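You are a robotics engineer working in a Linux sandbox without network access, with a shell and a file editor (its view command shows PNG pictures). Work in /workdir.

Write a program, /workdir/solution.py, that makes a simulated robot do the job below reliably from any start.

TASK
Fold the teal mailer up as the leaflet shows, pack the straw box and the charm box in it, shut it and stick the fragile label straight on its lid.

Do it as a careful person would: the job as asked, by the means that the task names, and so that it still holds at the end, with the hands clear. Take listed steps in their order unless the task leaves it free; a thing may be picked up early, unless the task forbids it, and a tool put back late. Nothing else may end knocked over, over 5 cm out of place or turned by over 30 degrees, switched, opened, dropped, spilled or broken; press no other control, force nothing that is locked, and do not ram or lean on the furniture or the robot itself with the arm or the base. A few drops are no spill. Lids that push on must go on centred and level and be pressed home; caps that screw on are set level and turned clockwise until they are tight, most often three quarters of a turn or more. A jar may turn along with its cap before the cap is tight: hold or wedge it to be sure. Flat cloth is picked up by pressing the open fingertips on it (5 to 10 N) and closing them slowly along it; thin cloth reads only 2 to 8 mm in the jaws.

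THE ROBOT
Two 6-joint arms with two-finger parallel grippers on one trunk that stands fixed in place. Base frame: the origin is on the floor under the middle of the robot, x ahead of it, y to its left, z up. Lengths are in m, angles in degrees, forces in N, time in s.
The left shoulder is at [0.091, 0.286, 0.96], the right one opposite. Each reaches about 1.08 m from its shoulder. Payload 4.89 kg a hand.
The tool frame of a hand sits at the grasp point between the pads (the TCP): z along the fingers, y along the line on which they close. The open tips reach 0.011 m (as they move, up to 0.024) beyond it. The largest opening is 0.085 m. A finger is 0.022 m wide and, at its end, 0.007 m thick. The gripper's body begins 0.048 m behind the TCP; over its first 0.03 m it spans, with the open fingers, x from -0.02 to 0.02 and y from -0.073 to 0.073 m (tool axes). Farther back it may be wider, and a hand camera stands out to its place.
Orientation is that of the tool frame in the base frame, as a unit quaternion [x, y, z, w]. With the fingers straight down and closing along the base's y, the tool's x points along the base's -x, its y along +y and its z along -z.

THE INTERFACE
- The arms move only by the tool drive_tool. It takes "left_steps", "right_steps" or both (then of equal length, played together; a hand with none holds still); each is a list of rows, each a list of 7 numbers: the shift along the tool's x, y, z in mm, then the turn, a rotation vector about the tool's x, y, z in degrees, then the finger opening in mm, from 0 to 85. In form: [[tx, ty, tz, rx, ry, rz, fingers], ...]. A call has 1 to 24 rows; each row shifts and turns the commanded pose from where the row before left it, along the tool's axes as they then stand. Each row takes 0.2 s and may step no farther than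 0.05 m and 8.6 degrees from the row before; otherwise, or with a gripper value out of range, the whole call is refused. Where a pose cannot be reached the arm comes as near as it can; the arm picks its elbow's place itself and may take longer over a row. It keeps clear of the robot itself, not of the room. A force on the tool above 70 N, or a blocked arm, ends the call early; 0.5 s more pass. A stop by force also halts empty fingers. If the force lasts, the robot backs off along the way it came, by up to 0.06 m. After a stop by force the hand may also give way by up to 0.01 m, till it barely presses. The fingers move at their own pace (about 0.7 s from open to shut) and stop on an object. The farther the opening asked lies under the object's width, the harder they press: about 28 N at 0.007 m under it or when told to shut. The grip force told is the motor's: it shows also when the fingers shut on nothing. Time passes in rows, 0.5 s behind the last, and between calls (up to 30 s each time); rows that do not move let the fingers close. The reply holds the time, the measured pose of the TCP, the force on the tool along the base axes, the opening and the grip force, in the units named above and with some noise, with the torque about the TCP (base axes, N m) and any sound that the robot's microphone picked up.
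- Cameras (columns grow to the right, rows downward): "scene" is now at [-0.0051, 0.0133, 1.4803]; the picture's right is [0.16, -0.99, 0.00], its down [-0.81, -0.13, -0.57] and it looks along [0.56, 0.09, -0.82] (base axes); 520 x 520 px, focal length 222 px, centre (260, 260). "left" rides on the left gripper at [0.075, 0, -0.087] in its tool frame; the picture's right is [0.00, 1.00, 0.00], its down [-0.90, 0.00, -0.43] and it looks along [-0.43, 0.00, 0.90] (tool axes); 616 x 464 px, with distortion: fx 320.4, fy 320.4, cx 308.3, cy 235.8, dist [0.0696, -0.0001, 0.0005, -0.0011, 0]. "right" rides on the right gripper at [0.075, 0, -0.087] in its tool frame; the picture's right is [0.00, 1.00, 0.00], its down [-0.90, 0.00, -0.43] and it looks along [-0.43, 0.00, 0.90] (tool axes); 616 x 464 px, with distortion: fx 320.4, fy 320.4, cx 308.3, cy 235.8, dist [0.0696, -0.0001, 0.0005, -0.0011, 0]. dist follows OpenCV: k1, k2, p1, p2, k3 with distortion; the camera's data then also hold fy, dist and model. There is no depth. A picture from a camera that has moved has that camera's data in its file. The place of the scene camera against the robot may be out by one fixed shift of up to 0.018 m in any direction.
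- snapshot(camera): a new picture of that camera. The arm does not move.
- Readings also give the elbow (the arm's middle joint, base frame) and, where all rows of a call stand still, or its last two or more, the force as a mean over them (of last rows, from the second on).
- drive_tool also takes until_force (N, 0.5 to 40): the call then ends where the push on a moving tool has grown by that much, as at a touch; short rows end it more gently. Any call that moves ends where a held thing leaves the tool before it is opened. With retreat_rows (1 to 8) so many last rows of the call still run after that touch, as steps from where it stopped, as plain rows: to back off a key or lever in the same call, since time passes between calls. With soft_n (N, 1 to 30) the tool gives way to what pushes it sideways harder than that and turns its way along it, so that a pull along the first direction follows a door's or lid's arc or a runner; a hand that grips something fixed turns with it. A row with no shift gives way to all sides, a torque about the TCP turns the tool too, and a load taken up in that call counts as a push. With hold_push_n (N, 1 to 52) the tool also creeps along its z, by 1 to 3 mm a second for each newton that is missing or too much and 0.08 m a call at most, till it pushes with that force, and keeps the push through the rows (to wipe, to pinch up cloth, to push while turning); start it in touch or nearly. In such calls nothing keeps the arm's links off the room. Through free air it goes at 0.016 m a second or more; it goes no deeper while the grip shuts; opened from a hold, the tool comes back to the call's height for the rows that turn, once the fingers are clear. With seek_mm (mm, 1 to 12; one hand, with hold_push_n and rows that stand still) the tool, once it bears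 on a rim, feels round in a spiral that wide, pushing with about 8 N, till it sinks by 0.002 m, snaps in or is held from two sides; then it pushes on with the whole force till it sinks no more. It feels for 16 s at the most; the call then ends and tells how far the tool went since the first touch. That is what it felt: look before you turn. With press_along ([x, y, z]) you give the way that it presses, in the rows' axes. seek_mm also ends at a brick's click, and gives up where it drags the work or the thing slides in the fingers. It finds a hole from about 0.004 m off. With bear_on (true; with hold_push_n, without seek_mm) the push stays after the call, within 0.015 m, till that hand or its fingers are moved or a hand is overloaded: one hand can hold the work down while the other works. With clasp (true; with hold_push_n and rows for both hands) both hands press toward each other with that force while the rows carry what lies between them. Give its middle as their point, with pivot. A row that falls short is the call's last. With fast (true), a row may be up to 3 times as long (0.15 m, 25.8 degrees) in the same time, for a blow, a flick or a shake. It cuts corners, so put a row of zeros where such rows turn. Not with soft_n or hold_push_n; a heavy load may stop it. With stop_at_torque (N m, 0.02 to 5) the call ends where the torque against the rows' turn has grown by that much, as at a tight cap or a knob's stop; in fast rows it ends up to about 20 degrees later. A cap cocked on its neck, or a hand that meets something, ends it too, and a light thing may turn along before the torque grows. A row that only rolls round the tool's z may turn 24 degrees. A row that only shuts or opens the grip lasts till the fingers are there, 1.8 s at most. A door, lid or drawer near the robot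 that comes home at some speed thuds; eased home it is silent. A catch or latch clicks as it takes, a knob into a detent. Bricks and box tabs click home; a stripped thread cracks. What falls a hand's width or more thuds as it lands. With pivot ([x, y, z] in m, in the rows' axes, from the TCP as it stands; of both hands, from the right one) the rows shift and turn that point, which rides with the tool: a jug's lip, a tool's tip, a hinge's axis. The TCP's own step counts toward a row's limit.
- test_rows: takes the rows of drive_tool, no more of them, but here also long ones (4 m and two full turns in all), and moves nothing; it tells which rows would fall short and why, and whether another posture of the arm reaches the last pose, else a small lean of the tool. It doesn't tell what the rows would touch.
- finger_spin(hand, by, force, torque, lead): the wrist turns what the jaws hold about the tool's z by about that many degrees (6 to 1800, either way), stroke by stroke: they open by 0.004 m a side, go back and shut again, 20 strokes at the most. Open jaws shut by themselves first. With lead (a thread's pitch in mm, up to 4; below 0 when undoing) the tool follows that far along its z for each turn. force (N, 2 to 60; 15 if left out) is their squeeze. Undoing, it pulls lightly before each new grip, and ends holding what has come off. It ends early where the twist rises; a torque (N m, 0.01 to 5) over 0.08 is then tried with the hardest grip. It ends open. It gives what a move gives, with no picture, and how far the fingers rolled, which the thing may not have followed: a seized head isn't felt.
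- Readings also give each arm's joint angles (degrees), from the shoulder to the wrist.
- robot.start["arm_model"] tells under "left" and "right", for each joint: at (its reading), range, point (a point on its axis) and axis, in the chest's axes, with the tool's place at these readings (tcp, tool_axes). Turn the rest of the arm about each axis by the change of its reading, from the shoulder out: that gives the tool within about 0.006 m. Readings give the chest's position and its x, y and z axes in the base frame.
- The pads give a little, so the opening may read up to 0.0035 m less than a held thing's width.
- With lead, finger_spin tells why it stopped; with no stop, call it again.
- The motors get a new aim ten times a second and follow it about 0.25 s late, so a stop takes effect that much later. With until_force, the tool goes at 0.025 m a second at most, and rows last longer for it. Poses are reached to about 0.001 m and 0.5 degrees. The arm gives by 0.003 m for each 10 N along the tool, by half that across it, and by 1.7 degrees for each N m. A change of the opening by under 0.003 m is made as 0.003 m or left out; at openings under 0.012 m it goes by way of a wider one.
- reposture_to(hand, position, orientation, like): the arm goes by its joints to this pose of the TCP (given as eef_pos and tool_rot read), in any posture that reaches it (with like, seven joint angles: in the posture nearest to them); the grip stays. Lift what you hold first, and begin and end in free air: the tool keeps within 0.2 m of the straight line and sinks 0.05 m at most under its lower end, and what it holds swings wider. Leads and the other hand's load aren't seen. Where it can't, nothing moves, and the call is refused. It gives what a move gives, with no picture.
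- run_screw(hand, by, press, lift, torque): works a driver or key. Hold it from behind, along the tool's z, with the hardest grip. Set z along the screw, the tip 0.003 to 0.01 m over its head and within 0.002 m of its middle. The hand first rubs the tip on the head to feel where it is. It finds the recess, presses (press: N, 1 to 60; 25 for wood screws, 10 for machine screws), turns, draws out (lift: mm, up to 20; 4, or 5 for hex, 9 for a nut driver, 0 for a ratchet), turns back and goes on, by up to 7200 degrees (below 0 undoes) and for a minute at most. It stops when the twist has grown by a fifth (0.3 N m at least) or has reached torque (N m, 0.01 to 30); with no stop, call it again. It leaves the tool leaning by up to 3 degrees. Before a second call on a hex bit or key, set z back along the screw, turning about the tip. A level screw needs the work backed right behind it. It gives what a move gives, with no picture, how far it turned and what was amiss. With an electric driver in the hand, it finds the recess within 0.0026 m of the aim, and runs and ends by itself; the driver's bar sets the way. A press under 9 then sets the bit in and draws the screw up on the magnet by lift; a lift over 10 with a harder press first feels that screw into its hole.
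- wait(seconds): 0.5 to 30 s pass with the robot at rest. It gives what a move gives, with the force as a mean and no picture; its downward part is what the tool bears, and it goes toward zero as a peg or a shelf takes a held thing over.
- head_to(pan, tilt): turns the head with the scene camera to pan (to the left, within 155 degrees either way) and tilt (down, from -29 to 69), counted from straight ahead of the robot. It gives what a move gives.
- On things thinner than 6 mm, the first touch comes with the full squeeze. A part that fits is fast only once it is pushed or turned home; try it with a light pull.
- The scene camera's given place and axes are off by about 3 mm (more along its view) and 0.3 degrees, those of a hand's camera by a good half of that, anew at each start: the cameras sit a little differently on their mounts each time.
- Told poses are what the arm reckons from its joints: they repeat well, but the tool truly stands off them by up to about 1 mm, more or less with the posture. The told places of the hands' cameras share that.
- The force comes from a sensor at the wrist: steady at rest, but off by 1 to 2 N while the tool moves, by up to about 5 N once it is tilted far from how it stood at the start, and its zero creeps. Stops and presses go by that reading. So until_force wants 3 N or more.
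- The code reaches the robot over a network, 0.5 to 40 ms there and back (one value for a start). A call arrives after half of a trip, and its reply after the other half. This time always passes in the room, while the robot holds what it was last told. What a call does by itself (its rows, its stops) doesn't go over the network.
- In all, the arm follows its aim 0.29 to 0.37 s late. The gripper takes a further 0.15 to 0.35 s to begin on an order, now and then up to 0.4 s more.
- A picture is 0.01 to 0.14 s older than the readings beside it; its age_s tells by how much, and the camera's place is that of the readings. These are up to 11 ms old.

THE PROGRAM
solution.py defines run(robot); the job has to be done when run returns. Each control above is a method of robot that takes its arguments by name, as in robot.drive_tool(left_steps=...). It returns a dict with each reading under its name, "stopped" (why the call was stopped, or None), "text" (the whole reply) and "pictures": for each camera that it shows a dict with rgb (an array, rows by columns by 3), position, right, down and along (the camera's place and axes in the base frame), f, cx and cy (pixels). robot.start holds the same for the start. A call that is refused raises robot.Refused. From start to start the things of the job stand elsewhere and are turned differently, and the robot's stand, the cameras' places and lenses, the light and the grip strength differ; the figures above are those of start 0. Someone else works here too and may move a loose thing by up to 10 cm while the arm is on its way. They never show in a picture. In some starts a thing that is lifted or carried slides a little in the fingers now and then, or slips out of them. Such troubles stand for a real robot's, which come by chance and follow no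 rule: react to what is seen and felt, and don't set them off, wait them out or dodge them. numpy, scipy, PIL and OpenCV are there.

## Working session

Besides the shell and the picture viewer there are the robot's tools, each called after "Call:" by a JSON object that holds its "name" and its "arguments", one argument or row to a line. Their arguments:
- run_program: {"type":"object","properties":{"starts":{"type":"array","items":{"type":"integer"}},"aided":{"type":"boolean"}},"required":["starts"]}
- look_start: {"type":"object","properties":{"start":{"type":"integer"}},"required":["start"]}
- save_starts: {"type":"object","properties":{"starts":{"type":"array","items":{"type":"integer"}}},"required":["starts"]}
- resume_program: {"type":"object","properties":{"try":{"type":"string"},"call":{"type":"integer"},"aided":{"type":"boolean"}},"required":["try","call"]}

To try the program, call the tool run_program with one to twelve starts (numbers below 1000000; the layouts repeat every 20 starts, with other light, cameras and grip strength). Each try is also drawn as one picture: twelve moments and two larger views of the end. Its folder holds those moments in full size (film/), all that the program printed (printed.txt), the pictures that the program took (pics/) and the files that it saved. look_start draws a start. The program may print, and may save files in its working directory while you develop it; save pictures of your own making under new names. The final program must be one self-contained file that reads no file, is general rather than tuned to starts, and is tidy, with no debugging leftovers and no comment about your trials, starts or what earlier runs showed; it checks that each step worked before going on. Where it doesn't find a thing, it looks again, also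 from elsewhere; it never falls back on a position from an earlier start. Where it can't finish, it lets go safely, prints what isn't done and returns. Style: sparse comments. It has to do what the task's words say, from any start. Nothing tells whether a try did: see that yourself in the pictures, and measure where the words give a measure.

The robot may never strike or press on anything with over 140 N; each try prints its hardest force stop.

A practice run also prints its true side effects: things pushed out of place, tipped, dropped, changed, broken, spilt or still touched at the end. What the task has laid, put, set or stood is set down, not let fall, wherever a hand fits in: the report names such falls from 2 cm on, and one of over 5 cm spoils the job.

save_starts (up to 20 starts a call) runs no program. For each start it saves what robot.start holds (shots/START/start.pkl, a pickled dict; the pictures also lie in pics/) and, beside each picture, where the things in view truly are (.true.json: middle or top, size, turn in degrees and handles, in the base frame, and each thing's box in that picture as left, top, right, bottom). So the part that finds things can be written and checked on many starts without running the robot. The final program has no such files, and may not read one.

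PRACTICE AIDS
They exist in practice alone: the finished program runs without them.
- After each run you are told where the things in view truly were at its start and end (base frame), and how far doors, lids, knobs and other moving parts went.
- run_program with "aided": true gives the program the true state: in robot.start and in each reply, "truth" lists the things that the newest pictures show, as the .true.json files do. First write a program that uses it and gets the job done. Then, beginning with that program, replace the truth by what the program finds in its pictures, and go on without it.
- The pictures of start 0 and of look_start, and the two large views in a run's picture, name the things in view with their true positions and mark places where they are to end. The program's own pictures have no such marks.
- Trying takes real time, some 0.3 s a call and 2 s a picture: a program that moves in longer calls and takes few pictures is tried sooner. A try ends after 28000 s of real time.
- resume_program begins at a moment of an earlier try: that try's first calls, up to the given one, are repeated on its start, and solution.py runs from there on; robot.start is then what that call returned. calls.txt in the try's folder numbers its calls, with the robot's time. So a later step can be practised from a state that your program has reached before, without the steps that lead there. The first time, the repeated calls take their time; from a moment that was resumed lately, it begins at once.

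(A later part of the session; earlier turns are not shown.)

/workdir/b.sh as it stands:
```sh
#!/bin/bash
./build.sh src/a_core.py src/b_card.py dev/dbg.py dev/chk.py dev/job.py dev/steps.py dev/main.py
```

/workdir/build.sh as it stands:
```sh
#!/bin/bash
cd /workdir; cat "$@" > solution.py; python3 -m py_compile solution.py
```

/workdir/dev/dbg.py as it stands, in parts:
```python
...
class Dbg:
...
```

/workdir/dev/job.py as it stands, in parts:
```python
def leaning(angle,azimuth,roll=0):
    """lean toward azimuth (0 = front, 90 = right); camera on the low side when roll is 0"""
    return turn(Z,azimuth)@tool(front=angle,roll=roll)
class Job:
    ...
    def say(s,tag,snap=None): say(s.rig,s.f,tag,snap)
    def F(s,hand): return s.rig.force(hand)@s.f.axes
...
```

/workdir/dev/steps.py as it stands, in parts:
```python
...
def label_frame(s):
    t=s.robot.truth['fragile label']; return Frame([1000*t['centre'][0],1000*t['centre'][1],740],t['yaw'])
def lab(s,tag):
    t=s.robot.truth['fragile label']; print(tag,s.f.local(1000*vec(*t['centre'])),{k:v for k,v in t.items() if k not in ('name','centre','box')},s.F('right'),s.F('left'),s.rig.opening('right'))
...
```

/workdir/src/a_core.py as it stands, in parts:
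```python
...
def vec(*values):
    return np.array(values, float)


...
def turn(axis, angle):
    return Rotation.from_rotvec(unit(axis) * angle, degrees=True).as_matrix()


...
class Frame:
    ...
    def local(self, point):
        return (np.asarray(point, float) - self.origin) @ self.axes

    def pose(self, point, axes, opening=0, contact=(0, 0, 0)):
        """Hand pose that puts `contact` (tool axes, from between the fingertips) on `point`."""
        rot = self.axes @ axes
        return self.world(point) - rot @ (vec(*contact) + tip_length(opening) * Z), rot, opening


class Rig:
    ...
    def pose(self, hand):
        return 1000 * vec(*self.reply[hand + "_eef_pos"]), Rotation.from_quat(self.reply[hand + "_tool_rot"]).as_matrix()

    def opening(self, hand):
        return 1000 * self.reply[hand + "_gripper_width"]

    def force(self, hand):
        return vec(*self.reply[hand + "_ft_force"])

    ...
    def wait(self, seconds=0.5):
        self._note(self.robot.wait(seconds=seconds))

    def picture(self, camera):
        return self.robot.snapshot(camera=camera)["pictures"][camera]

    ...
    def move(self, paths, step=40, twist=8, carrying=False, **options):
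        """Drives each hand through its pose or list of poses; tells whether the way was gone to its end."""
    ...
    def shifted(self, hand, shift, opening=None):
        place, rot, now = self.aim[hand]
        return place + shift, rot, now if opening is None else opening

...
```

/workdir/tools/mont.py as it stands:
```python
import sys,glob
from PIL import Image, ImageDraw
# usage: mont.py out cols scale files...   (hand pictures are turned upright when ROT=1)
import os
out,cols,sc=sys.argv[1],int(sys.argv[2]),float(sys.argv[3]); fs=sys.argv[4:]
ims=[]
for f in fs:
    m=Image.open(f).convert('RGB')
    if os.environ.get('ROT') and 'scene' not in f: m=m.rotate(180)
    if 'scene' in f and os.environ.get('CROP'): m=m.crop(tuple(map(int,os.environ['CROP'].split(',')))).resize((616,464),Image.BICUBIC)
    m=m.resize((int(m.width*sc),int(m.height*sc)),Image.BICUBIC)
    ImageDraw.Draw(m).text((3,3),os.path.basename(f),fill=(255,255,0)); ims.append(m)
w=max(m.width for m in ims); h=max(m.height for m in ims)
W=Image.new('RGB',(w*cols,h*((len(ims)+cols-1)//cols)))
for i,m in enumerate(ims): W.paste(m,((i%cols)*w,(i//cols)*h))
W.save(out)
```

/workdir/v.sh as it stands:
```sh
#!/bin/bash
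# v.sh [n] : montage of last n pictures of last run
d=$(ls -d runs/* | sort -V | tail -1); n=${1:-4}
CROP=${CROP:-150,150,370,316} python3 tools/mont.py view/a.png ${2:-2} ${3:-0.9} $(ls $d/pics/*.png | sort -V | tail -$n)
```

Call:
{"name": "run_program", "arguments": {
  "starts": [10],
  "aided": true
}}

```text
start 10: the program ran to its end; ended at 26 s after 22 calls; force stops 0; side effects: order label feed tipped; order label is still touched; picture: runs/051_start10/film.png
truly, at the start (base frame, m): teal mailer middle [0.615, 0.034, 0.741], turned -86.0 degrees; straw box middle [0.575, 0.396, 0.749], turned -69.0 degrees; teal mailer inside top [0.619, 0.034, 0.743], turned -86.0 degrees; charm box middle [0.681, 0.387, 0.75], turned -96.0 degrees; fragile label middle [0.612, -0.296, 0.815], turned -103.0 degrees; teal mailer right front ear middle [0.528, -0.108, 0.741], turned to -0.0 degrees (shut 90.0, open 0.0); teal mailer right wall top middle [0.629, -0.142, 0.741], turned to 0.0 degrees (shut 90.0, open 0.0); teal mailer right outer wall middle [0.626, -0.107, 0.741], turned to 0.0 degrees (shut 90.0, open 0.0); teal mailer right inner wall middle [0.631, -0.178, 0.741], turned to 0.0 degrees (shut 90.0, open 0.0); label feeder middle [0.649, -0.305, 0.777], turned -103.0 degrees; teal mailer front wall middle [0.517, 0.026, 0.741], turned to 0.0 degrees (shut 90.0, open 0.0); teal mailer right back ear middle [0.723, -0.093, 0.741], turned to 0.0 degrees (shut 90.0, open 0.0); teal mailer left front ear middle [0.507, 0.161, 0.741], turned to -0.0 degrees (shut 90.0, open 0.0); teal mailer left inner wall middle [0.599, 0.246, 0.741], turned to 0.0 degrees (shut 90.0, open 0.0); teal mailer left wall top middle [0.602, 0.21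, 0.741], turned to 0.0 degrees (shut 90.0, open 0.0); teal mailer left outer wall middle [0.604, 0.175, 0.741], turned to 0.0 degrees (shut 90.0, open 0.0)
truly, at the end (base frame, m): teal mailer middle [0.615, 0.034, 0.741], turned -86.0 degrees; straw box middle [0.575, 0.396, 0.749], turned -69.0 degrees; teal mailer inside top [0.619, 0.034, 0.743], turned -86.0 degrees; charm box middle [0.681, 0.387, 0.75], turned -96.0 degrees; fragile label middle [0.585, -0.296, 0.875], turned -104.0 degrees; label feeder middle [0.562, -0.297, 0.826], turned -104.0 degrees; teal mailer right inner wall middle [0.631, -0.178, 0.741], turned to 0.0 degrees (shut 90.0, open 0.0); teal mailer right wall top middle [0.629, -0.142, 0.741], turned to 0.0 degrees (shut 90.0, open 0.0); teal mailer right front ear middle [0.528, -0.108, 0.741], turned to -0.0 degrees (shut 90.0, open 0.0); teal mailer right outer wall middle [0.626, -0.107, 0.741], turned to 0.0 degrees (shut 90.0, open 0.0); teal mailer right back ear middle [0.723, -0.093, 0.741], turned to 0.0 degrees (shut 90.0, open 0.0); teal mailer left front ear middle [0.507, 0.161, 0.741], turned to -0.0 degrees (shut 90.0, open 0.0); teal mailer left inner wall middle [0.599, 0.246, 0.741], turned to 0.0 degrees (shut 90.0, open 0.0); teal mailer left wall top middle [0.602, 0.21, 0.741], turned to 0.0 degrees (shut 90.0, open 0.0); striped cloth middle [0.777, -0.515, 0.761], its own corners [[0.883, -0.501, 0.753], [0.85, -0.593, 0.741], [0.772, -0.566, 0.788], [0.714, -0.419, 0.741]], 25% lying open; teal mailer left outer wall middle [0.604, 0.175, 0.741], turned to 0.0 degrees (shut 90.0, open 0.0)
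truly, parts that move: teal mailer right front ear turns from 90 (shut) to 0 (open) degrees: -0 at the start, -0 to -0 on the way, -0 at the end; teal mailer right wall top turns from 90 (shut) to 0 (open) degrees: 0 at the start, 0 to 0 on the way, 0 at the end; teal mailer right outer wall turns from 90 (shut) to 0 (open) degrees: 0 at the start, 0 to 0 on the way, 0 at the end; teal mailer right inner wall turns from 90 (shut) to 0 (open) degrees: 0 at the start, 0 to 0 on the way, 0 at the end; teal mailer front wall turns from 90 (shut) to 0 (open) degrees: 0 at the start, 0 to 0 on the way, 0 at the end; teal mailer right back ear turns from 90 (shut) to 0 (open) degrees: 0 at the start, 0 to 0 on the way, 0 at the end; teal mailer left front ear turns from 90 (shut) to 0 (open) degrees: -0 at the start, -0 to -0 on the way, -0 at the end; teal mailer left inner wall turns from 90 (shut) to 0 (open) degrees: 0 at the start, 0 to 0 on the way, 0 at the end
pinched [ 0.  0. 82.] 0 [0.814, 0.829] feeder [ 0.4 38.1 37. ] 0 [-1.3 -0.4 -0.6] [-8. -5. -8.]
roll 8 [ 0.  0. 82.] 0 [0.814, 0.829] feeder [ 0.4 38.1 37. ] 0 [-0.5 -3.1 -0.4] [-10.  63. -21.]
roll -8 [ 0.  0. 82.] 0 [0.814, 0.829] feeder [ 0.4 38.1 37. ] 0 [ 0.2 -2.7 -0.4] [-10. -69.  16.]
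120 [ 0.  0. 88.] 0 [0.814, 0.842] feeder [ 0.4 38.1 37. ] 0 [ 2.7  2.3 -9.2] [50. 10. 14.]
120 pull [ 0.  0. 88.] 0 [0.814, 0.842] feeder [ 0.4 38.1 37. ] 0 [  1.6  -1.3 -15.6] [49. 12. 15.]
144 [ 0.  0. 84.] 0 [0.814, 0.834] feeder [ 0.4 38.1 37. ] 0 [ 1.3  8.7 -3.2] [ 8. 14.  5.]
144 pull [ 0.  0. 84.] 0 [0.814, 0.834] feeder [ 0.4 38.1 37. ] 0 [  5.6  -2.8 -14.6] [ 21.  16. -10.]
60 [ 0.  0. 88.] 0 [0.814, 0.842] feeder [ 0.4 38.1 37. ] 0 [ 1.8 -0.6 -3.8] [27.  3. 16.]
tug [  6.3 -27.3 135. ] 72 [0.827, 0.923] feeder [ 11.9 -51.6  87. ] 72 [  1.4  -5.4 -22.4] [-4. 18.  8.]
```

```bash
cd /workdir; cat > dev/main.py <<'EOF'
def run(robot):
    robot=Dbg(robot); j=Job(robot); rig=j.rig; s=j
    h='right'; f=label_frame(s); s.f=f
    def show(tag):
        rig.picture(h); t=robot.truth['fragile label']; m=vec(*rig.reply['right_moment'])@f.axes
        print(tag,f.local(1000*vec(*t['centre'])),t['tilt'],t['foot_top_z'],'feeder',f.local(1000*vec(*robot.truth['label feeder']['centre'])),robot.truth['label feeder'].get('tilt'),s.F(h)-zero,np.round(100*(m-mz)),round(rig.opening(h),1))
    def at(t,o=0,out=0,d=(0,0,0),roll=0,yaw=0):
        T=leaning(90-t,yaw,90+roll); return f.pose(vec(x,-15,75.5)+d-(r+out)*T[:,2],T,o)
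    x=0; r=18
    rig.move({h:[f.pose((0,-70,250),leaning(20,0,90),42),at(25,42,60),at(25,42,25)]}); rig.move({h:at(25,42)},step=10); rig.wait(); zero=s.F(h); mz=vec(*rig.reply['right_moment'])@f.axes
    for o in (20,8): rig.move({h:at(25,o)})
    rig.move({h:at(25,30,0,(0,-6,12))},step=3); rig.wait(3); show('finger under')
    rig.move({h:at(25,30,0,(0,-8,18))},step=3); show('finger under 2')
    rig.move({h:at(25,30,0,(0,-20,18))},step=3); show('drawn')
    rig.move({h:at(25,42,35)},step=5); show('off')
    x=15; r=9
    rig.move({h:at(15,30,35)}); rig.move({h:at(15,30)},step=8); rig.move({h:at(15,12)}); rig.move({h:at(15,0)}); rig.wait(3); show('deep, two tiles')
    for d in ((0,-4,0),(0,-7,0),(0,0,5)): rig.move({h:at(15,0,0,d)},step=2,carrying=True); show(str(d))
    rig.move({h:[at(15),at(8),at(2)]},carrying=True); show('flat')
    for d in ((0,-5,-2),(0,-8,-3)): rig.move({h:at(2,0,0,d)},step=2,carrying=True); show(str(d))
    rig.move({h:[at(2),at(15),at(20)]},carrying=True); rig.move({h:at(20,35)}); rig.move({h:at(20,35,35)},step=5); show('off')
    x=32; r=12
    rig.move({h:at(20,40,35)}); rig.move({h:at(20,40)},step=8); rig.move({h:at(20,12)}); rig.move({h:at(20,0)}); show('corner')
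    for a in (-6,6): rig.move({h:at(20,0,0,(0,0,3),a)},twist=2,carrying=True); show('roll %d'%a)
EOF
./b.sh
```

```text
(no output)
```

Call:
{"name": "run_program", "arguments": {
  "starts": [2],
  "aided": true
}}

```text
start 2: the program ran to its end; ended at 50 s after 45 calls; force stops 0; side effects: order label is still touched; picture: runs/052_start2/film.png
truly, at the start (base frame, m): teal mailer middle [0.711, 0.032, 0.741], turned -53.0 degrees; straw box middle [0.717, 0.426, 0.749], turned -75.0 degrees; teal mailer inside top [0.714, 0.035, 0.743], turned -53.0 degrees; charm box middle [0.816, 0.376, 0.75], turned -94.0 degrees; fragile label middle [0.786, -0.31, 0.815], turned -91.0 degrees; teal mailer right front ear middle [0.714, -0.134, 0.741], turned to -0.0 degrees (shut 90.0, open 0.0); teal mailer left inner wall middle [0.584, 0.202, 0.741], turned to 0.0 degrees (shut 90.0, open 0.0); teal mailer right outer wall middle [0.796, -0.081, 0.741], turned to 0.0 degrees (shut 90.0, open 0.0); teal mailer front wall middle [0.632, -0.027, 0.741], turned to 0.0 degrees (shut 90.0, open 0.0); teal mailer right wall top middle [0.817, -0.109, 0.741], turned to 0.0 degrees (shut 90.0, open 0.0); label feeder middle [0.824, -0.311, 0.777], turned -91.0 degrees; teal mailer right inner wall middle [0.838, -0.138, 0.741], turned to 0.0 degrees (shut 90.0, open 0.0); teal mailer left wall top middle [0.605, 0.174, 0.741], turned to 0.0 degrees (shut 90.0, open 0.0); teal mailer left back ear middle [0.709, 0.199, 0.741], turned to 0.0 degrees (shut 90.0, open 0.0); teal mailer left outer wall middle [0.627, 0.145, 0.741], turned to 0.0 degrees (shut 90.0, open 0.0); teal mailer left lid wing middle [0.797, 0.248, 0.741], turned to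 0.0 degrees (shut 90.0, open 0.0)
truly, at the end (base frame, m): teal mailer middle [0.711, 0.032, 0.741], turned -53.0 degrees; straw box middle [0.717, 0.426, 0.749], turned -75.0 degrees; teal mailer inside top [0.714, 0.035, 0.743], turned -53.0 degrees; charm box middle [0.816, 0.376, 0.75], turned -94.0 degrees; fragile label middle [0.786, -0.31, 0.822], turned -91.0 degrees; label feeder middle [0.824, -0.311, 0.777], turned -91.0 degrees; teal mailer right front ear middle [0.714, -0.134, 0.741], turned to -0.0 degrees (shut 90.0, open 0.0); teal mailer right inner wall middle [0.838, -0.138, 0.741], turned to 0.0 degrees (shut 90.0, open 0.0); teal mailer right wall top middle [0.817, -0.109, 0.741], turned to 0.0 degrees (shut 90.0, open 0.0); striped cloth middle [0.927, -0.515, 0.761], its own corners [[1.033, -0.501, 0.753], [1.0, -0.593, 0.741], [0.922, -0.566, 0.788], [0.864, -0.419, 0.741]], 25% lying open; teal mailer right outer wall middle [0.796, -0.081, 0.741], turned to 0.0 degrees (shut 90.0, open 0.0); teal mailer left inner wall middle [0.584, 0.202, 0.741], turned to 0.0 degrees (shut 90.0, open 0.0); teal mailer left wall top middle [0.605, 0.174, 0.741], turned to 0.0 degrees (shut 90.0, open 0.0); teal mailer left back ear middle [0.709, 0.199, 0.741], turned to 0.0 degrees (shut 90.0, open 0.0); teal mailer left outer wall middle [0.627, 0.145, 0.741], turned to 0.0 degrees (shut 90.0, open 0.0); teal mailer left lid wing middle [0.797, 0.248, 0.741], turned to 0.0 degrees (shut 90.0, open 0.0)
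truly, parts that move: teal mailer right front ear turns from 90 (shut) to 0 (open) degrees: -0 at the start, -0 to -0 on the way, -0 at the end; teal mailer left inner wall turns from 90 (shut) to 0 (open) degrees: 0 at the start, 0 to 0 on the way, 0 at the end; teal mailer right outer wall turns from 90 (shut) to 0 (open) degrees: 0 at the start, 0 to 0 on the way, 0 at the end; teal mailer front wall turns from 90 (shut) to 0 (open) degrees: 0 at the start, 0 to 0 on the way, 0 at the end; teal mailer right wall top turns from 90 (shut) to 0 (open) degrees: 0 at the start, 0 to 0 on the way, 0 at the end; teal mailer right inner wall turns from 90 (shut) to 0 (open) degrees: 0 at the start, 0 to 0 on the way, 0 at the end; teal mailer left wall top turns from 90 (shut) to 0 (open) degrees: 0 at the start, 0 to 0 on the way, 0 at the end; teal mailer left back ear turns from 90 (shut) to 0 (open) degrees: 0 at the start, 0 to 0 on the way, 0 at the end
finger under [ 0.  0. 75.] 0 [0.814, 0.816] feeder [ 0.3 38.  37. ] 0 [-0.4  0.7  0.2] [-6.  1. -8.] 30.0
finger under 2 [ 0.  0. 75.] 0 [0.814, 0.816] feeder [ 0.3 38.  37. ] 0 [-0.2  1.   0. ] [-6.  2. -4.] 30.0
drawn [ 0.  0. 75.] 0 [0.814, 0.816] feeder [ 0.3 38.  37. ] 0 [0.3 0.6 0.3] [-7.  7.  5.] 30.0
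off [ 0.  0. 75.] 0 [0.814, 0.816] feeder [ 0.3 38.  37. ] 0 [ 0.1  0.9 -0.1] [-1.  4.  1.] 41.9
deep, two tiles [-0.  1. 79.] 0 [0.814, 0.824] feeder [ 0.3 38.  37. ] 0 [-1.  -0.3  0.3] [ 1.  6. 22.] 0.3
(0, -4, 0) [-0.  1. 79.] 0 [0.814, 0.823] feeder [ 0.3 38.  37. ] 0 [-0.6 12.2  0.4] [4. 3. 9.] 0.3
(0, -7, 0) [ 0.  0. 79.] 1 [0.814, 0.823] feeder [ 0.3 38.  38. ] 1 [-1.  15.8  0.3] [ 10.  -2. -12.] 0.3
(0, 0, 5) [-0.  1. 80.] 0 [0.815, 0.825] feeder [ 0.3 38.  38. ] 0 [ -0.4   1.1 -11.1] [-42.   6.  13.] 0.3
flat [ 0.  0. 76.] 0 [0.814, 0.817] feeder [ 0.3 38.  37. ] 0 [-0.6 -1.1  0.1] [-21.   6.  -4.] 0.3
(0, -5, -2) [ 0.  0. 75.] 0 [0.814, 0.817] feeder [ 0.3 38.  37. ] 0 [ 2.3 10.6  3.5] [-0.  6.  0.] 0.3
(0, -8, -3) [ 0. -2. 75.] 2 [0.813, 0.817] feeder [ 0.4 37.  39. ] 2 [ 1.6 14.9  5.8] [ 8.  7. 12.] 0.3
off [ 0.  0. 75.] 0 [0.814, 0.816] feeder [ 0.3 38.  37. ] 0 [-0.2  0.7 -0.2] [-3.  4. -3.] 34.7
corner [ 0.  0. 80.] 0 [0.814, 0.826] feeder [ 0.3 38.  37. ] 0 [0.2 0.2 0.6] [2. 5. 3.] 0.3
roll -6 [ 0.  0. 80.] 0 [0.814, 0.827] feeder [ 0.3 38.  37. ] 0 [ 0.  -0.1 -8.8] [-34. -74.  37.] 2.0
roll 6 [ 0.  0. 82.] 0 [0.814, 0.83] feeder [ 0.3 38.  37. ] 0 [-1.9 -1.5 -5.7] [-25.  -1. -41.] 0.3
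```

```bash
cd /workdir; python3 - <<'EOF'
s=open('dev/main.py').read()
i=s.index("    x=0; r=18")
s=s[:i]+'''    x=0; r=14
    def free(): 
        a,b=(f.local(1000*vec(*robot.truth[n]['centre'])) for n in ('fragile label','label feeder')); return abs(b[1]-a[1]-38)>5 and not robot.truth['label feeder'].get('tilt')
    rig.move({h:[f.pose((0,-70,250),leaning(20,0,90),42),at(20,42,60),at(20,42,25)]}); rig.move({h:at(20,42)},step=10); rig.wait(); zero=s.F(h); mz=vec(*rig.reply['right_moment'])@f.axes
    rig.move({h:at(20,16)}); rig.move({h:at(20,16,0,(0,0,8))},step=3); show('high')
    rig.move({h:at(20,6,0,(0,0,8))}); show('high 6')
    rig.move({h:at(20,0,0,(0,0,8))}); show('high pinch')
    rig.move({h:at(20,0,0,(0,-8,12))},step=3,carrying=True); show('pull')
    if free(): return
    rig.move({h:at(20)},step=3,carrying=True); rig.move({h:at(20,35)}); rig.move({h:at(20,35,35)},step=5); show('off')
    f=label_frame(s); x=32; r=12
    rig.move({h:at(20,40,35)}); rig.move({h:at(20,40)},step=8); rig.move({h:at(20,12)}); rig.move({h:at(20,0)}); show('corner')
    def cor(a,d=(0,0,0)):
        T=leaning(70,0,90); p=vec(x,-15,75.5)-r*T[:,2]; c=vec(15,0,75.5); R=turn(Y,-a); return f.pose(c+R@(p-c)+d,R@T,0)
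    for a in (15,30,60): rig.move({h:[cor(b) for b in np.linspace(a-15-(a>30)*15,a,5)]},carrying=True); show('corner %d'%a)
    for d in ((0,0,4),(0,0,8)): rig.move({h:cor(60,d)},step=2,carrying=True); show(str(d))
'''
open('dev/main.py','w').write(s)
EOF
./b.sh
```

```text
(no output)
```

Call:
{"name": "run_program", "arguments": {
  "starts": [2],
  "aided": true
}}

```text
start 2: the program ran to its end; ended at 34 s after 31 calls; force stops 0; side effects: order label is still touched; picture: runs/053_start2/film.png
truly, at the start (base frame, m): teal mailer middle [0.711, 0.032, 0.741], turned -53.0 degrees; straw box middle [0.717, 0.426, 0.749], turned -75.0 degrees; teal mailer inside top [0.714, 0.035, 0.743], turned -53.0 degrees; charm box middle [0.816, 0.376, 0.75], turned -94.0 degrees; fragile label middle [0.786, -0.31, 0.815], turned -91.0 degrees; teal mailer right front ear middle [0.714, -0.134, 0.741], turned to -0.0 degrees (shut 90.0, open 0.0); teal mailer left inner wall middle [0.584, 0.202, 0.741], turned to 0.0 degrees (shut 90.0, open 0.0); teal mailer right outer wall middle [0.796, -0.081, 0.741], turned to 0.0 degrees (shut 90.0, open 0.0); teal mailer front wall middle [0.632, -0.027, 0.741], turned to 0.0 degrees (shut 90.0, open 0.0); teal mailer right wall top middle [0.817, -0.109, 0.741], turned to 0.0 degrees (shut 90.0, open 0.0); label feeder middle [0.824, -0.311, 0.777], turned -91.0 degrees; teal mailer right inner wall middle [0.838, -0.138, 0.741], turned to 0.0 degrees (shut 90.0, open 0.0); teal mailer left wall top middle [0.605, 0.174, 0.741], turned to 0.0 degrees (shut 90.0, open 0.0); teal mailer left back ear middle [0.709, 0.199, 0.741], turned to 0.0 degrees (shut 90.0, open 0.0); teal mailer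 left outer wall middle [0.627, 0.145, 0.741], turned to 0.0 degrees (shut 90.0, open 0.0); teal mailer left lid wing middle [0.797, 0.248, 0.741], turned to 0.0 degrees (shut 90.0, open 0.0)
truly, at the end (base frame, m): teal mailer middle [0.711, 0.032, 0.741], turned -53.0 degrees; straw box middle [0.717, 0.426, 0.749], turned -75.0 degrees; teal mailer inside top [0.714, 0.035, 0.743], turned -53.0 degrees; charm box middle [0.816, 0.376, 0.75], turned -94.0 degrees; fragile label middle [0.783, -0.304, 0.834], turned -91.0 degrees; label feeder middle [0.821, -0.311, 0.777], turned -91.0 degrees; teal mailer right front ear middle [0.714, -0.134, 0.741], turned to -0.0 degrees (shut 90.0, open 0.0); teal mailer right inner wall middle [0.838, -0.138, 0.741], turned to 0.0 degrees (shut 90.0, open 0.0); teal mailer right wall top middle [0.817, -0.109, 0.741], turned to 0.0 degrees (shut 90.0, open 0.0); teal mailer right outer wall middle [0.796, -0.081, 0.741], turned to 0.0 degrees (shut 90.0, open 0.0); striped cloth middle [0.927, -0.515, 0.761], its own corners [[1.033, -0.501, 0.753], [1.0, -0.593, 0.741], [0.922, -0.566, 0.788], [0.864, -0.419, 0.741]], 25% lying open; teal mailer left inner wall middle [0.584, 0.202, 0.741], turned to 0.0 degrees (shut 90.0, open 0.0); teal mailer left wall top middle [0.605, 0.174, 0.741], turned to 0.0 degrees (shut 90.0, open 0.0); teal mailer left back ear middle [0.709, 0.199, 0.741], turned to 0.0 degrees (shut 90.0, open 0.0); teal mailer front wall middle [0.632, -0.027, 0.741], turned to 0.0 degrees (shut 90.0, open 0.0); teal mailer left outer wall middle [0.627, 0.145, 0.741], turned to 0.0 degrees (shut 90.0, open 0.0)
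truly, parts that move: teal mailer right front ear turns from 90 (shut) to 0 (open) degrees: -0 at the start, -0 to -0 on the way, -0 at the end; teal mailer left inner wall turns from 90 (shut) to 0 (open) degrees: 0 at the start, 0 to 0 on the way, 0 at the end; teal mailer right outer wall turns from 90 (shut) to 0 (open) degrees: 0 at the start, 0 to 0 on the way, 0 at the end; teal mailer front wall turns from 90 (shut) to 0 (open) degrees: 0 at the start, 0 to 0 on the way, 0 at the end; teal mailer right wall top turns from 90 (shut) to 0 (open) degrees: 0 at the start, 0 to 0 on the way, 0 at the end; teal mailer right inner wall turns from 90 (shut) to 0 (open) degrees: 0 at the start, 0 to 0 on the way, 0 at the end; teal mailer left wall top turns from 90 (shut) to 0 (open) degrees: 0 at the start, 0 to 0 on the way, 0 at the end; teal mailer left back ear turns from 90 (shut) to 0 (open) degrees: 0 at the start, 0 to 0 on the way, 0 at the end
high [ 0.  0. 80.] 0 [0.814, 0.825] feeder [ 0.3 38.  37. ] 0 [-0.2  0.4 -0.2] [ 1. -1. -6.] 16.5
high 6 [ 0.  0. 83.] 0 [0.814, 0.831] feeder [ 0.3 38.  37. ] 0 [-0.3  0.2 -0.2] [ 2.  0. -6.] 6.9
high pinch [-0.  2. 83.] 1 [0.816, 0.829] feeder [ 0.3 39.  39. ] 1 [ 1.  -5.1 -0.6] [-40.   0.   2.] 0.3
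pull [ 0.1 -3.  84. ] 2 [0.817, 0.831] feeder [ 0.4 34.  39. ] 2 [-0.2  6.2 -8.8] [-46.  -3. -21.] 0.7
off [ 0.1 -3.  75. ] 0 [0.814, 0.816] feeder [ 0.4 35.  37. ] 0 [0.1 0.  0.4] [-4.  3.  2.] 34.7
corner [ 0.  0. 80.] 0 [0.814, 0.826] feeder [ 0.3 38.  37. ] 0 [0.1 0.6 1.1] [ 7.  2. 19.] 0.3
corner 15 [-1. -0. 84.] 0 [0.814, 0.833] feeder [ 0.3 38.  37. ] 0 [0.6 0.8 1. ] [14.  1. -9.] 0.3
corner 30 [-2. -0. 87.] 0 [0.814, 0.839] feeder [ 0.3 38.  37. ] 0 [-1.1  0.7  3. ] [13.  2.  8.] 0.3
corner 60 [-7.  -0.1 91. ] 0 [0.815, 0.846] feeder [ 0.3 38.  37. ] 0 [-0.9  0.7  3.5] [16.  1. 12.] 0.3
(0, 0, 4) [-7.  -0.1 92. ] 5 [0.815, 0.849] feeder [ 0.3 38.  37. ] 0 [-0.7  0.1 -0.4] [4. 0. 4.] 0.3
(0, 0, 8) [-6.  -0.1 94. ] 13 [0.815, 0.853] feeder [ 0.3 38.  37. ] 0 [-0.6 -0.3 -0.9] [11. -4. -3.] 0.3
```

```bash
cd /workdir; cat >> dev/steps.py <<'EOF'
def peel(s,top=60):
    h='right'; f=label_frame(s); rig=s.rig; robot=s.robot
    def show(tag,c=h):
        rig.picture(c); t=robot.truth['fragile label']
        print(tag,f.local(1000*vec(*t['centre'])),t['yaw'],t['tilt'],t['foot_top_z'],'feeder',f.local(1000*vec(*robot.truth['label feeder']['centre'])),rig.force(h)@f.axes,round(rig.opening(h),1))
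    def at(t,o=0,out=0,d=(0,0,0)):
        T=leaning(90-t,90,-90); return f.pose(vec(15,-36,75.5)+d-(14+out)*T[:,2],T,o)
    rig.move({h:[f.pose((80,-60,200),leaning(20,90,-90),42),at(30,46,70,(0,-15,10)),at(30,46,35)]}); rig.move({h:at(30,46)},step=10); show('at')
    for o in (25,12,0): rig.move({h:at(30,o)})
    show('pinched')
    for t in (30,45,60):
        rig.move({h:[at(t,0,-0.5)]},carrying=True); rig.move({h:at(t,0,0,(0,0,3))},step=2,carrying=True); show('lift at %d'%t)
        if abs(robot.truth['fragile label']['tilt'])>2: break
    rig.move({h:at(t,0,0,(0,0,25))},step=4,carrying=True); show('25')
    rig.move({h:[at(t,0,0,(0,0,70)),at(30,0,0,(0,-10,90))]},step=10,carrying=True); show('up')
EOF
cat > dev/main.py <<'EOF'
def run(robot):
    robot=Dbg(robot); robot.truth['teal mailer']=dict(centre=[0.527,0.023,0.741],yaw=-92,tilt=0); j=Job(robot); rig=j.rig
    j.rig.aim['left']=j.rig.shifted('left',0*Z,0)
    peel(j)
    T=leaning(60,90,-90)
    rig.move({'right':j.f.pose((47,-36,140),T,0),'left':j.f.pose((-70,0,190),leaning(25,-90,0),60)},carrying=True); j.say('over','left right scene'); lab(j,'over')
EOF
./b.sh
```

```text
(no output)
```

Call:
{"name": "resume_program", "arguments": {
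  "try": "043_start10",
  "call": 286,
  "aided": true
}}

```text
start 10: the program ran to its end; ended at 567 s after 18 calls; force stops 0; side effects: order label is still touched; picture: runs/054_start10/film.png
truly, at the start (base frame, m): teal mailer middle [0.615, 0.034, 0.741], turned -86.0 degrees; straw box middle [0.575, 0.396, 0.749], turned -69.0 degrees; teal mailer inside top [0.619, 0.034, 0.743], turned -86.0 degrees; charm box middle [0.681, 0.387, 0.75], turned -96.0 degrees; fragile label middle [0.612, -0.296, 0.815], turned -103.0 degrees; teal mailer right front ear middle [0.528, -0.108, 0.741], turned to -0.0 degrees (shut 90.0, open 0.0); teal mailer right wall top middle [0.629, -0.142, 0.741], turned to 0.0 degrees (shut 90.0, open 0.0); teal mailer right outer wall middle [0.626, -0.107, 0.741], turned to 0.0 degrees (shut 90.0, open 0.0); teal mailer right inner wall middle [0.631, -0.178, 0.741], turned to 0.0 degrees (shut 90.0, open 0.0); label feeder middle [0.649, -0.305, 0.777], turned -103.0 degrees; teal mailer front wall middle [0.517, 0.026, 0.741], turned to 0.0 degrees (shut 90.0, open 0.0); teal mailer right back ear middle [0.723, -0.093, 0.741], turned to 0.0 degrees (shut 90.0, open 0.0); teal mailer left front ear middle [0.507, 0.161, 0.741], turned to -0.0 degrees (shut 90.0, open 0.0); teal mailer left inner wall middle [0.599, 0.246, 0.741], turned to 0.0 degrees (shut 90.0, open 0.0); teal mailer left wall top middle [0.602, 0.21, 0.741], turned to 0.0 degrees (shut 90.0, open 0.0); teal mailer left outer wall middle [0.604, 0.175, 0.741], turned to 0.0 degrees (shut 90.0, open 0.0)
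truly, at the end (base frame, m): teal mailer middle [0.527, 0.023, 0.741], turned -92.0 degrees; fragile label middle [0.523, -0.003, 0.856], turned -89.0 degrees; teal mailer right wall top middle [0.523, -0.082, 0.806], turned to 91.1 degrees (shut 90.0, open 0.0); teal mailer lid middle [0.527, 0.023, 0.804], turned to 91.1 degrees (shut 90.0, open 0.0); teal mailer right lid wing middle [0.523, -0.071, 0.78], turned to 97.8 degrees (shut 90.0, open 0.0); teal mailer right front ear middle [0.486, -0.081, 0.773], turned to 89.6 degrees (shut 90.0, open 0.0); teal mailer right inner wall middle [0.523, -0.078, 0.774], turned to 88.3 degrees (shut 90.0, open 0.0); teal mailer right outer wall middle [0.523, -0.086, 0.774], turned to 89.6 degrees (shut 90.0, open 0.0); teal mailer front wall middle [0.46, 0.025, 0.774], turned to 89.5 degrees (shut 90.0, open 0.0); teal mailer tuck flap middle [0.463, 0.025, 0.773], turned to 88.5 degrees (shut 90.0, open 0.0); teal mailer left wall top middle [0.53, 0.128, 0.807], turned to 80.1 degrees (shut 90.0, open 0.0); teal mailer left lid wing middle [0.53, 0.117, 0.78], turned to 97.4 degrees (shut 90.0, open 0.0); teal mailer back wall middle [0.592, 0.021, 0.774], turned to 90.9 degrees (shut 90.0, open 0.0); teal mailer left inner wall middle [0.53, 0.124, 0.776], turned to 99.1 degrees (shut 90.0, open 0.0); teal mailer left outer wall middle [0.53, 0.131, 0.774], turned to 89.7 degrees (shut 90.0, open 0.0); label feeder middle [0.649, -0.305, 0.777], turned -103.0 degrees
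truly, parts that move: teal mailer right front ear turns from 90 (shut) to 0 (open) degrees: -0 at the start, -0 to 89.6 on the way, 89.6 at the end; teal mailer right wall top turns from 90 (shut) to 0 (open) degrees: 0 at the start, 0 to 91.1 on the way, 91.1 at the end; teal mailer right outer wall turns from 90 (shut) to 0 (open) degrees: 0 at the start, 0 to 89.6 on the way, 89.6 at the end; teal mailer right inner wall turns from 90 (shut) to 0 (open) degrees: 0 at the start, 0 to 88.3 on the way, 88.3 at the end; teal mailer front wall turns from 90 (shut) to 0 (open) degrees: 0 at the start, 0 to 89.5 on the way, 89.5 at the end; teal mailer right back ear turns from 90 (shut) to 0 (open) degrees: 0 at the start, 0 to 0 on the way, 0 at the end; teal mailer left front ear turns from 90 (shut) to 0 (open) degrees: -0 at the start, -0 to -0 on the way, -0 at the end; teal mailer left inner wall turns from 90 (shut) to 0 (open) degrees: 0 at the start, 0 to 99.1 on the way, 99.1 at the end
at [ 0.  0. 75.] -103.0 0 [0.814, 0.816] feeder [ 0.4 38.1 37. ] [-2.1  3.5  5.3] 45.6
pinched [-1.  -0.2 83. ] -103.0 1 [0.814, 0.831] feeder [ 0.4 38.1 37. ] [-2.3  3.4  5.3] 0.4
lift at 30 [-1.9 -0.4 84. ] -103.0 7 [0.814, 0.834] feeder [ 0.4 38.1 37. ] [-3.3  3.5  4.2] 0.4
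25 [ 1.   0.2 95. ] -103.0 27 [0.815, 0.856] feeder [ 0.4 38.1 37. ] [-3.1  3.8  4.8] 0.4
up [  7.  -12.7 147. ] -101.0 40 [0.853, 0.921] feeder [ 0.4 38.1 37. ] [-2.7  4.1  4.5] 0.4
#18 over | l[-70  -1 190] F[-0.5  0.2 -0.1] w61 r[ 46 -37 141] F[-1.2  3.9  4.2] w0 | [527, 23, 741] -92 t0 bw=91 fw=90 liw=99 llw=97 low=90 lwt=80 l=91 rfe=90 riw=88 rlw=98 row=90 rwt=91 tf=88
over [ 26.1  -2.8 116. ] {'size': [0.09, 0.09, 0.0], 'yaw': -89.0, 'tilt': 40, 'foot_top_z': [0.822, 0.89]} [-1.2  3.9  4.2] [-0.5  0.2 -0.1] 0.4
```

```bash
cd /workdir && CROP=0,0,616,464 ./v.sh 8 4 0.75
```

```text
(no output)
```

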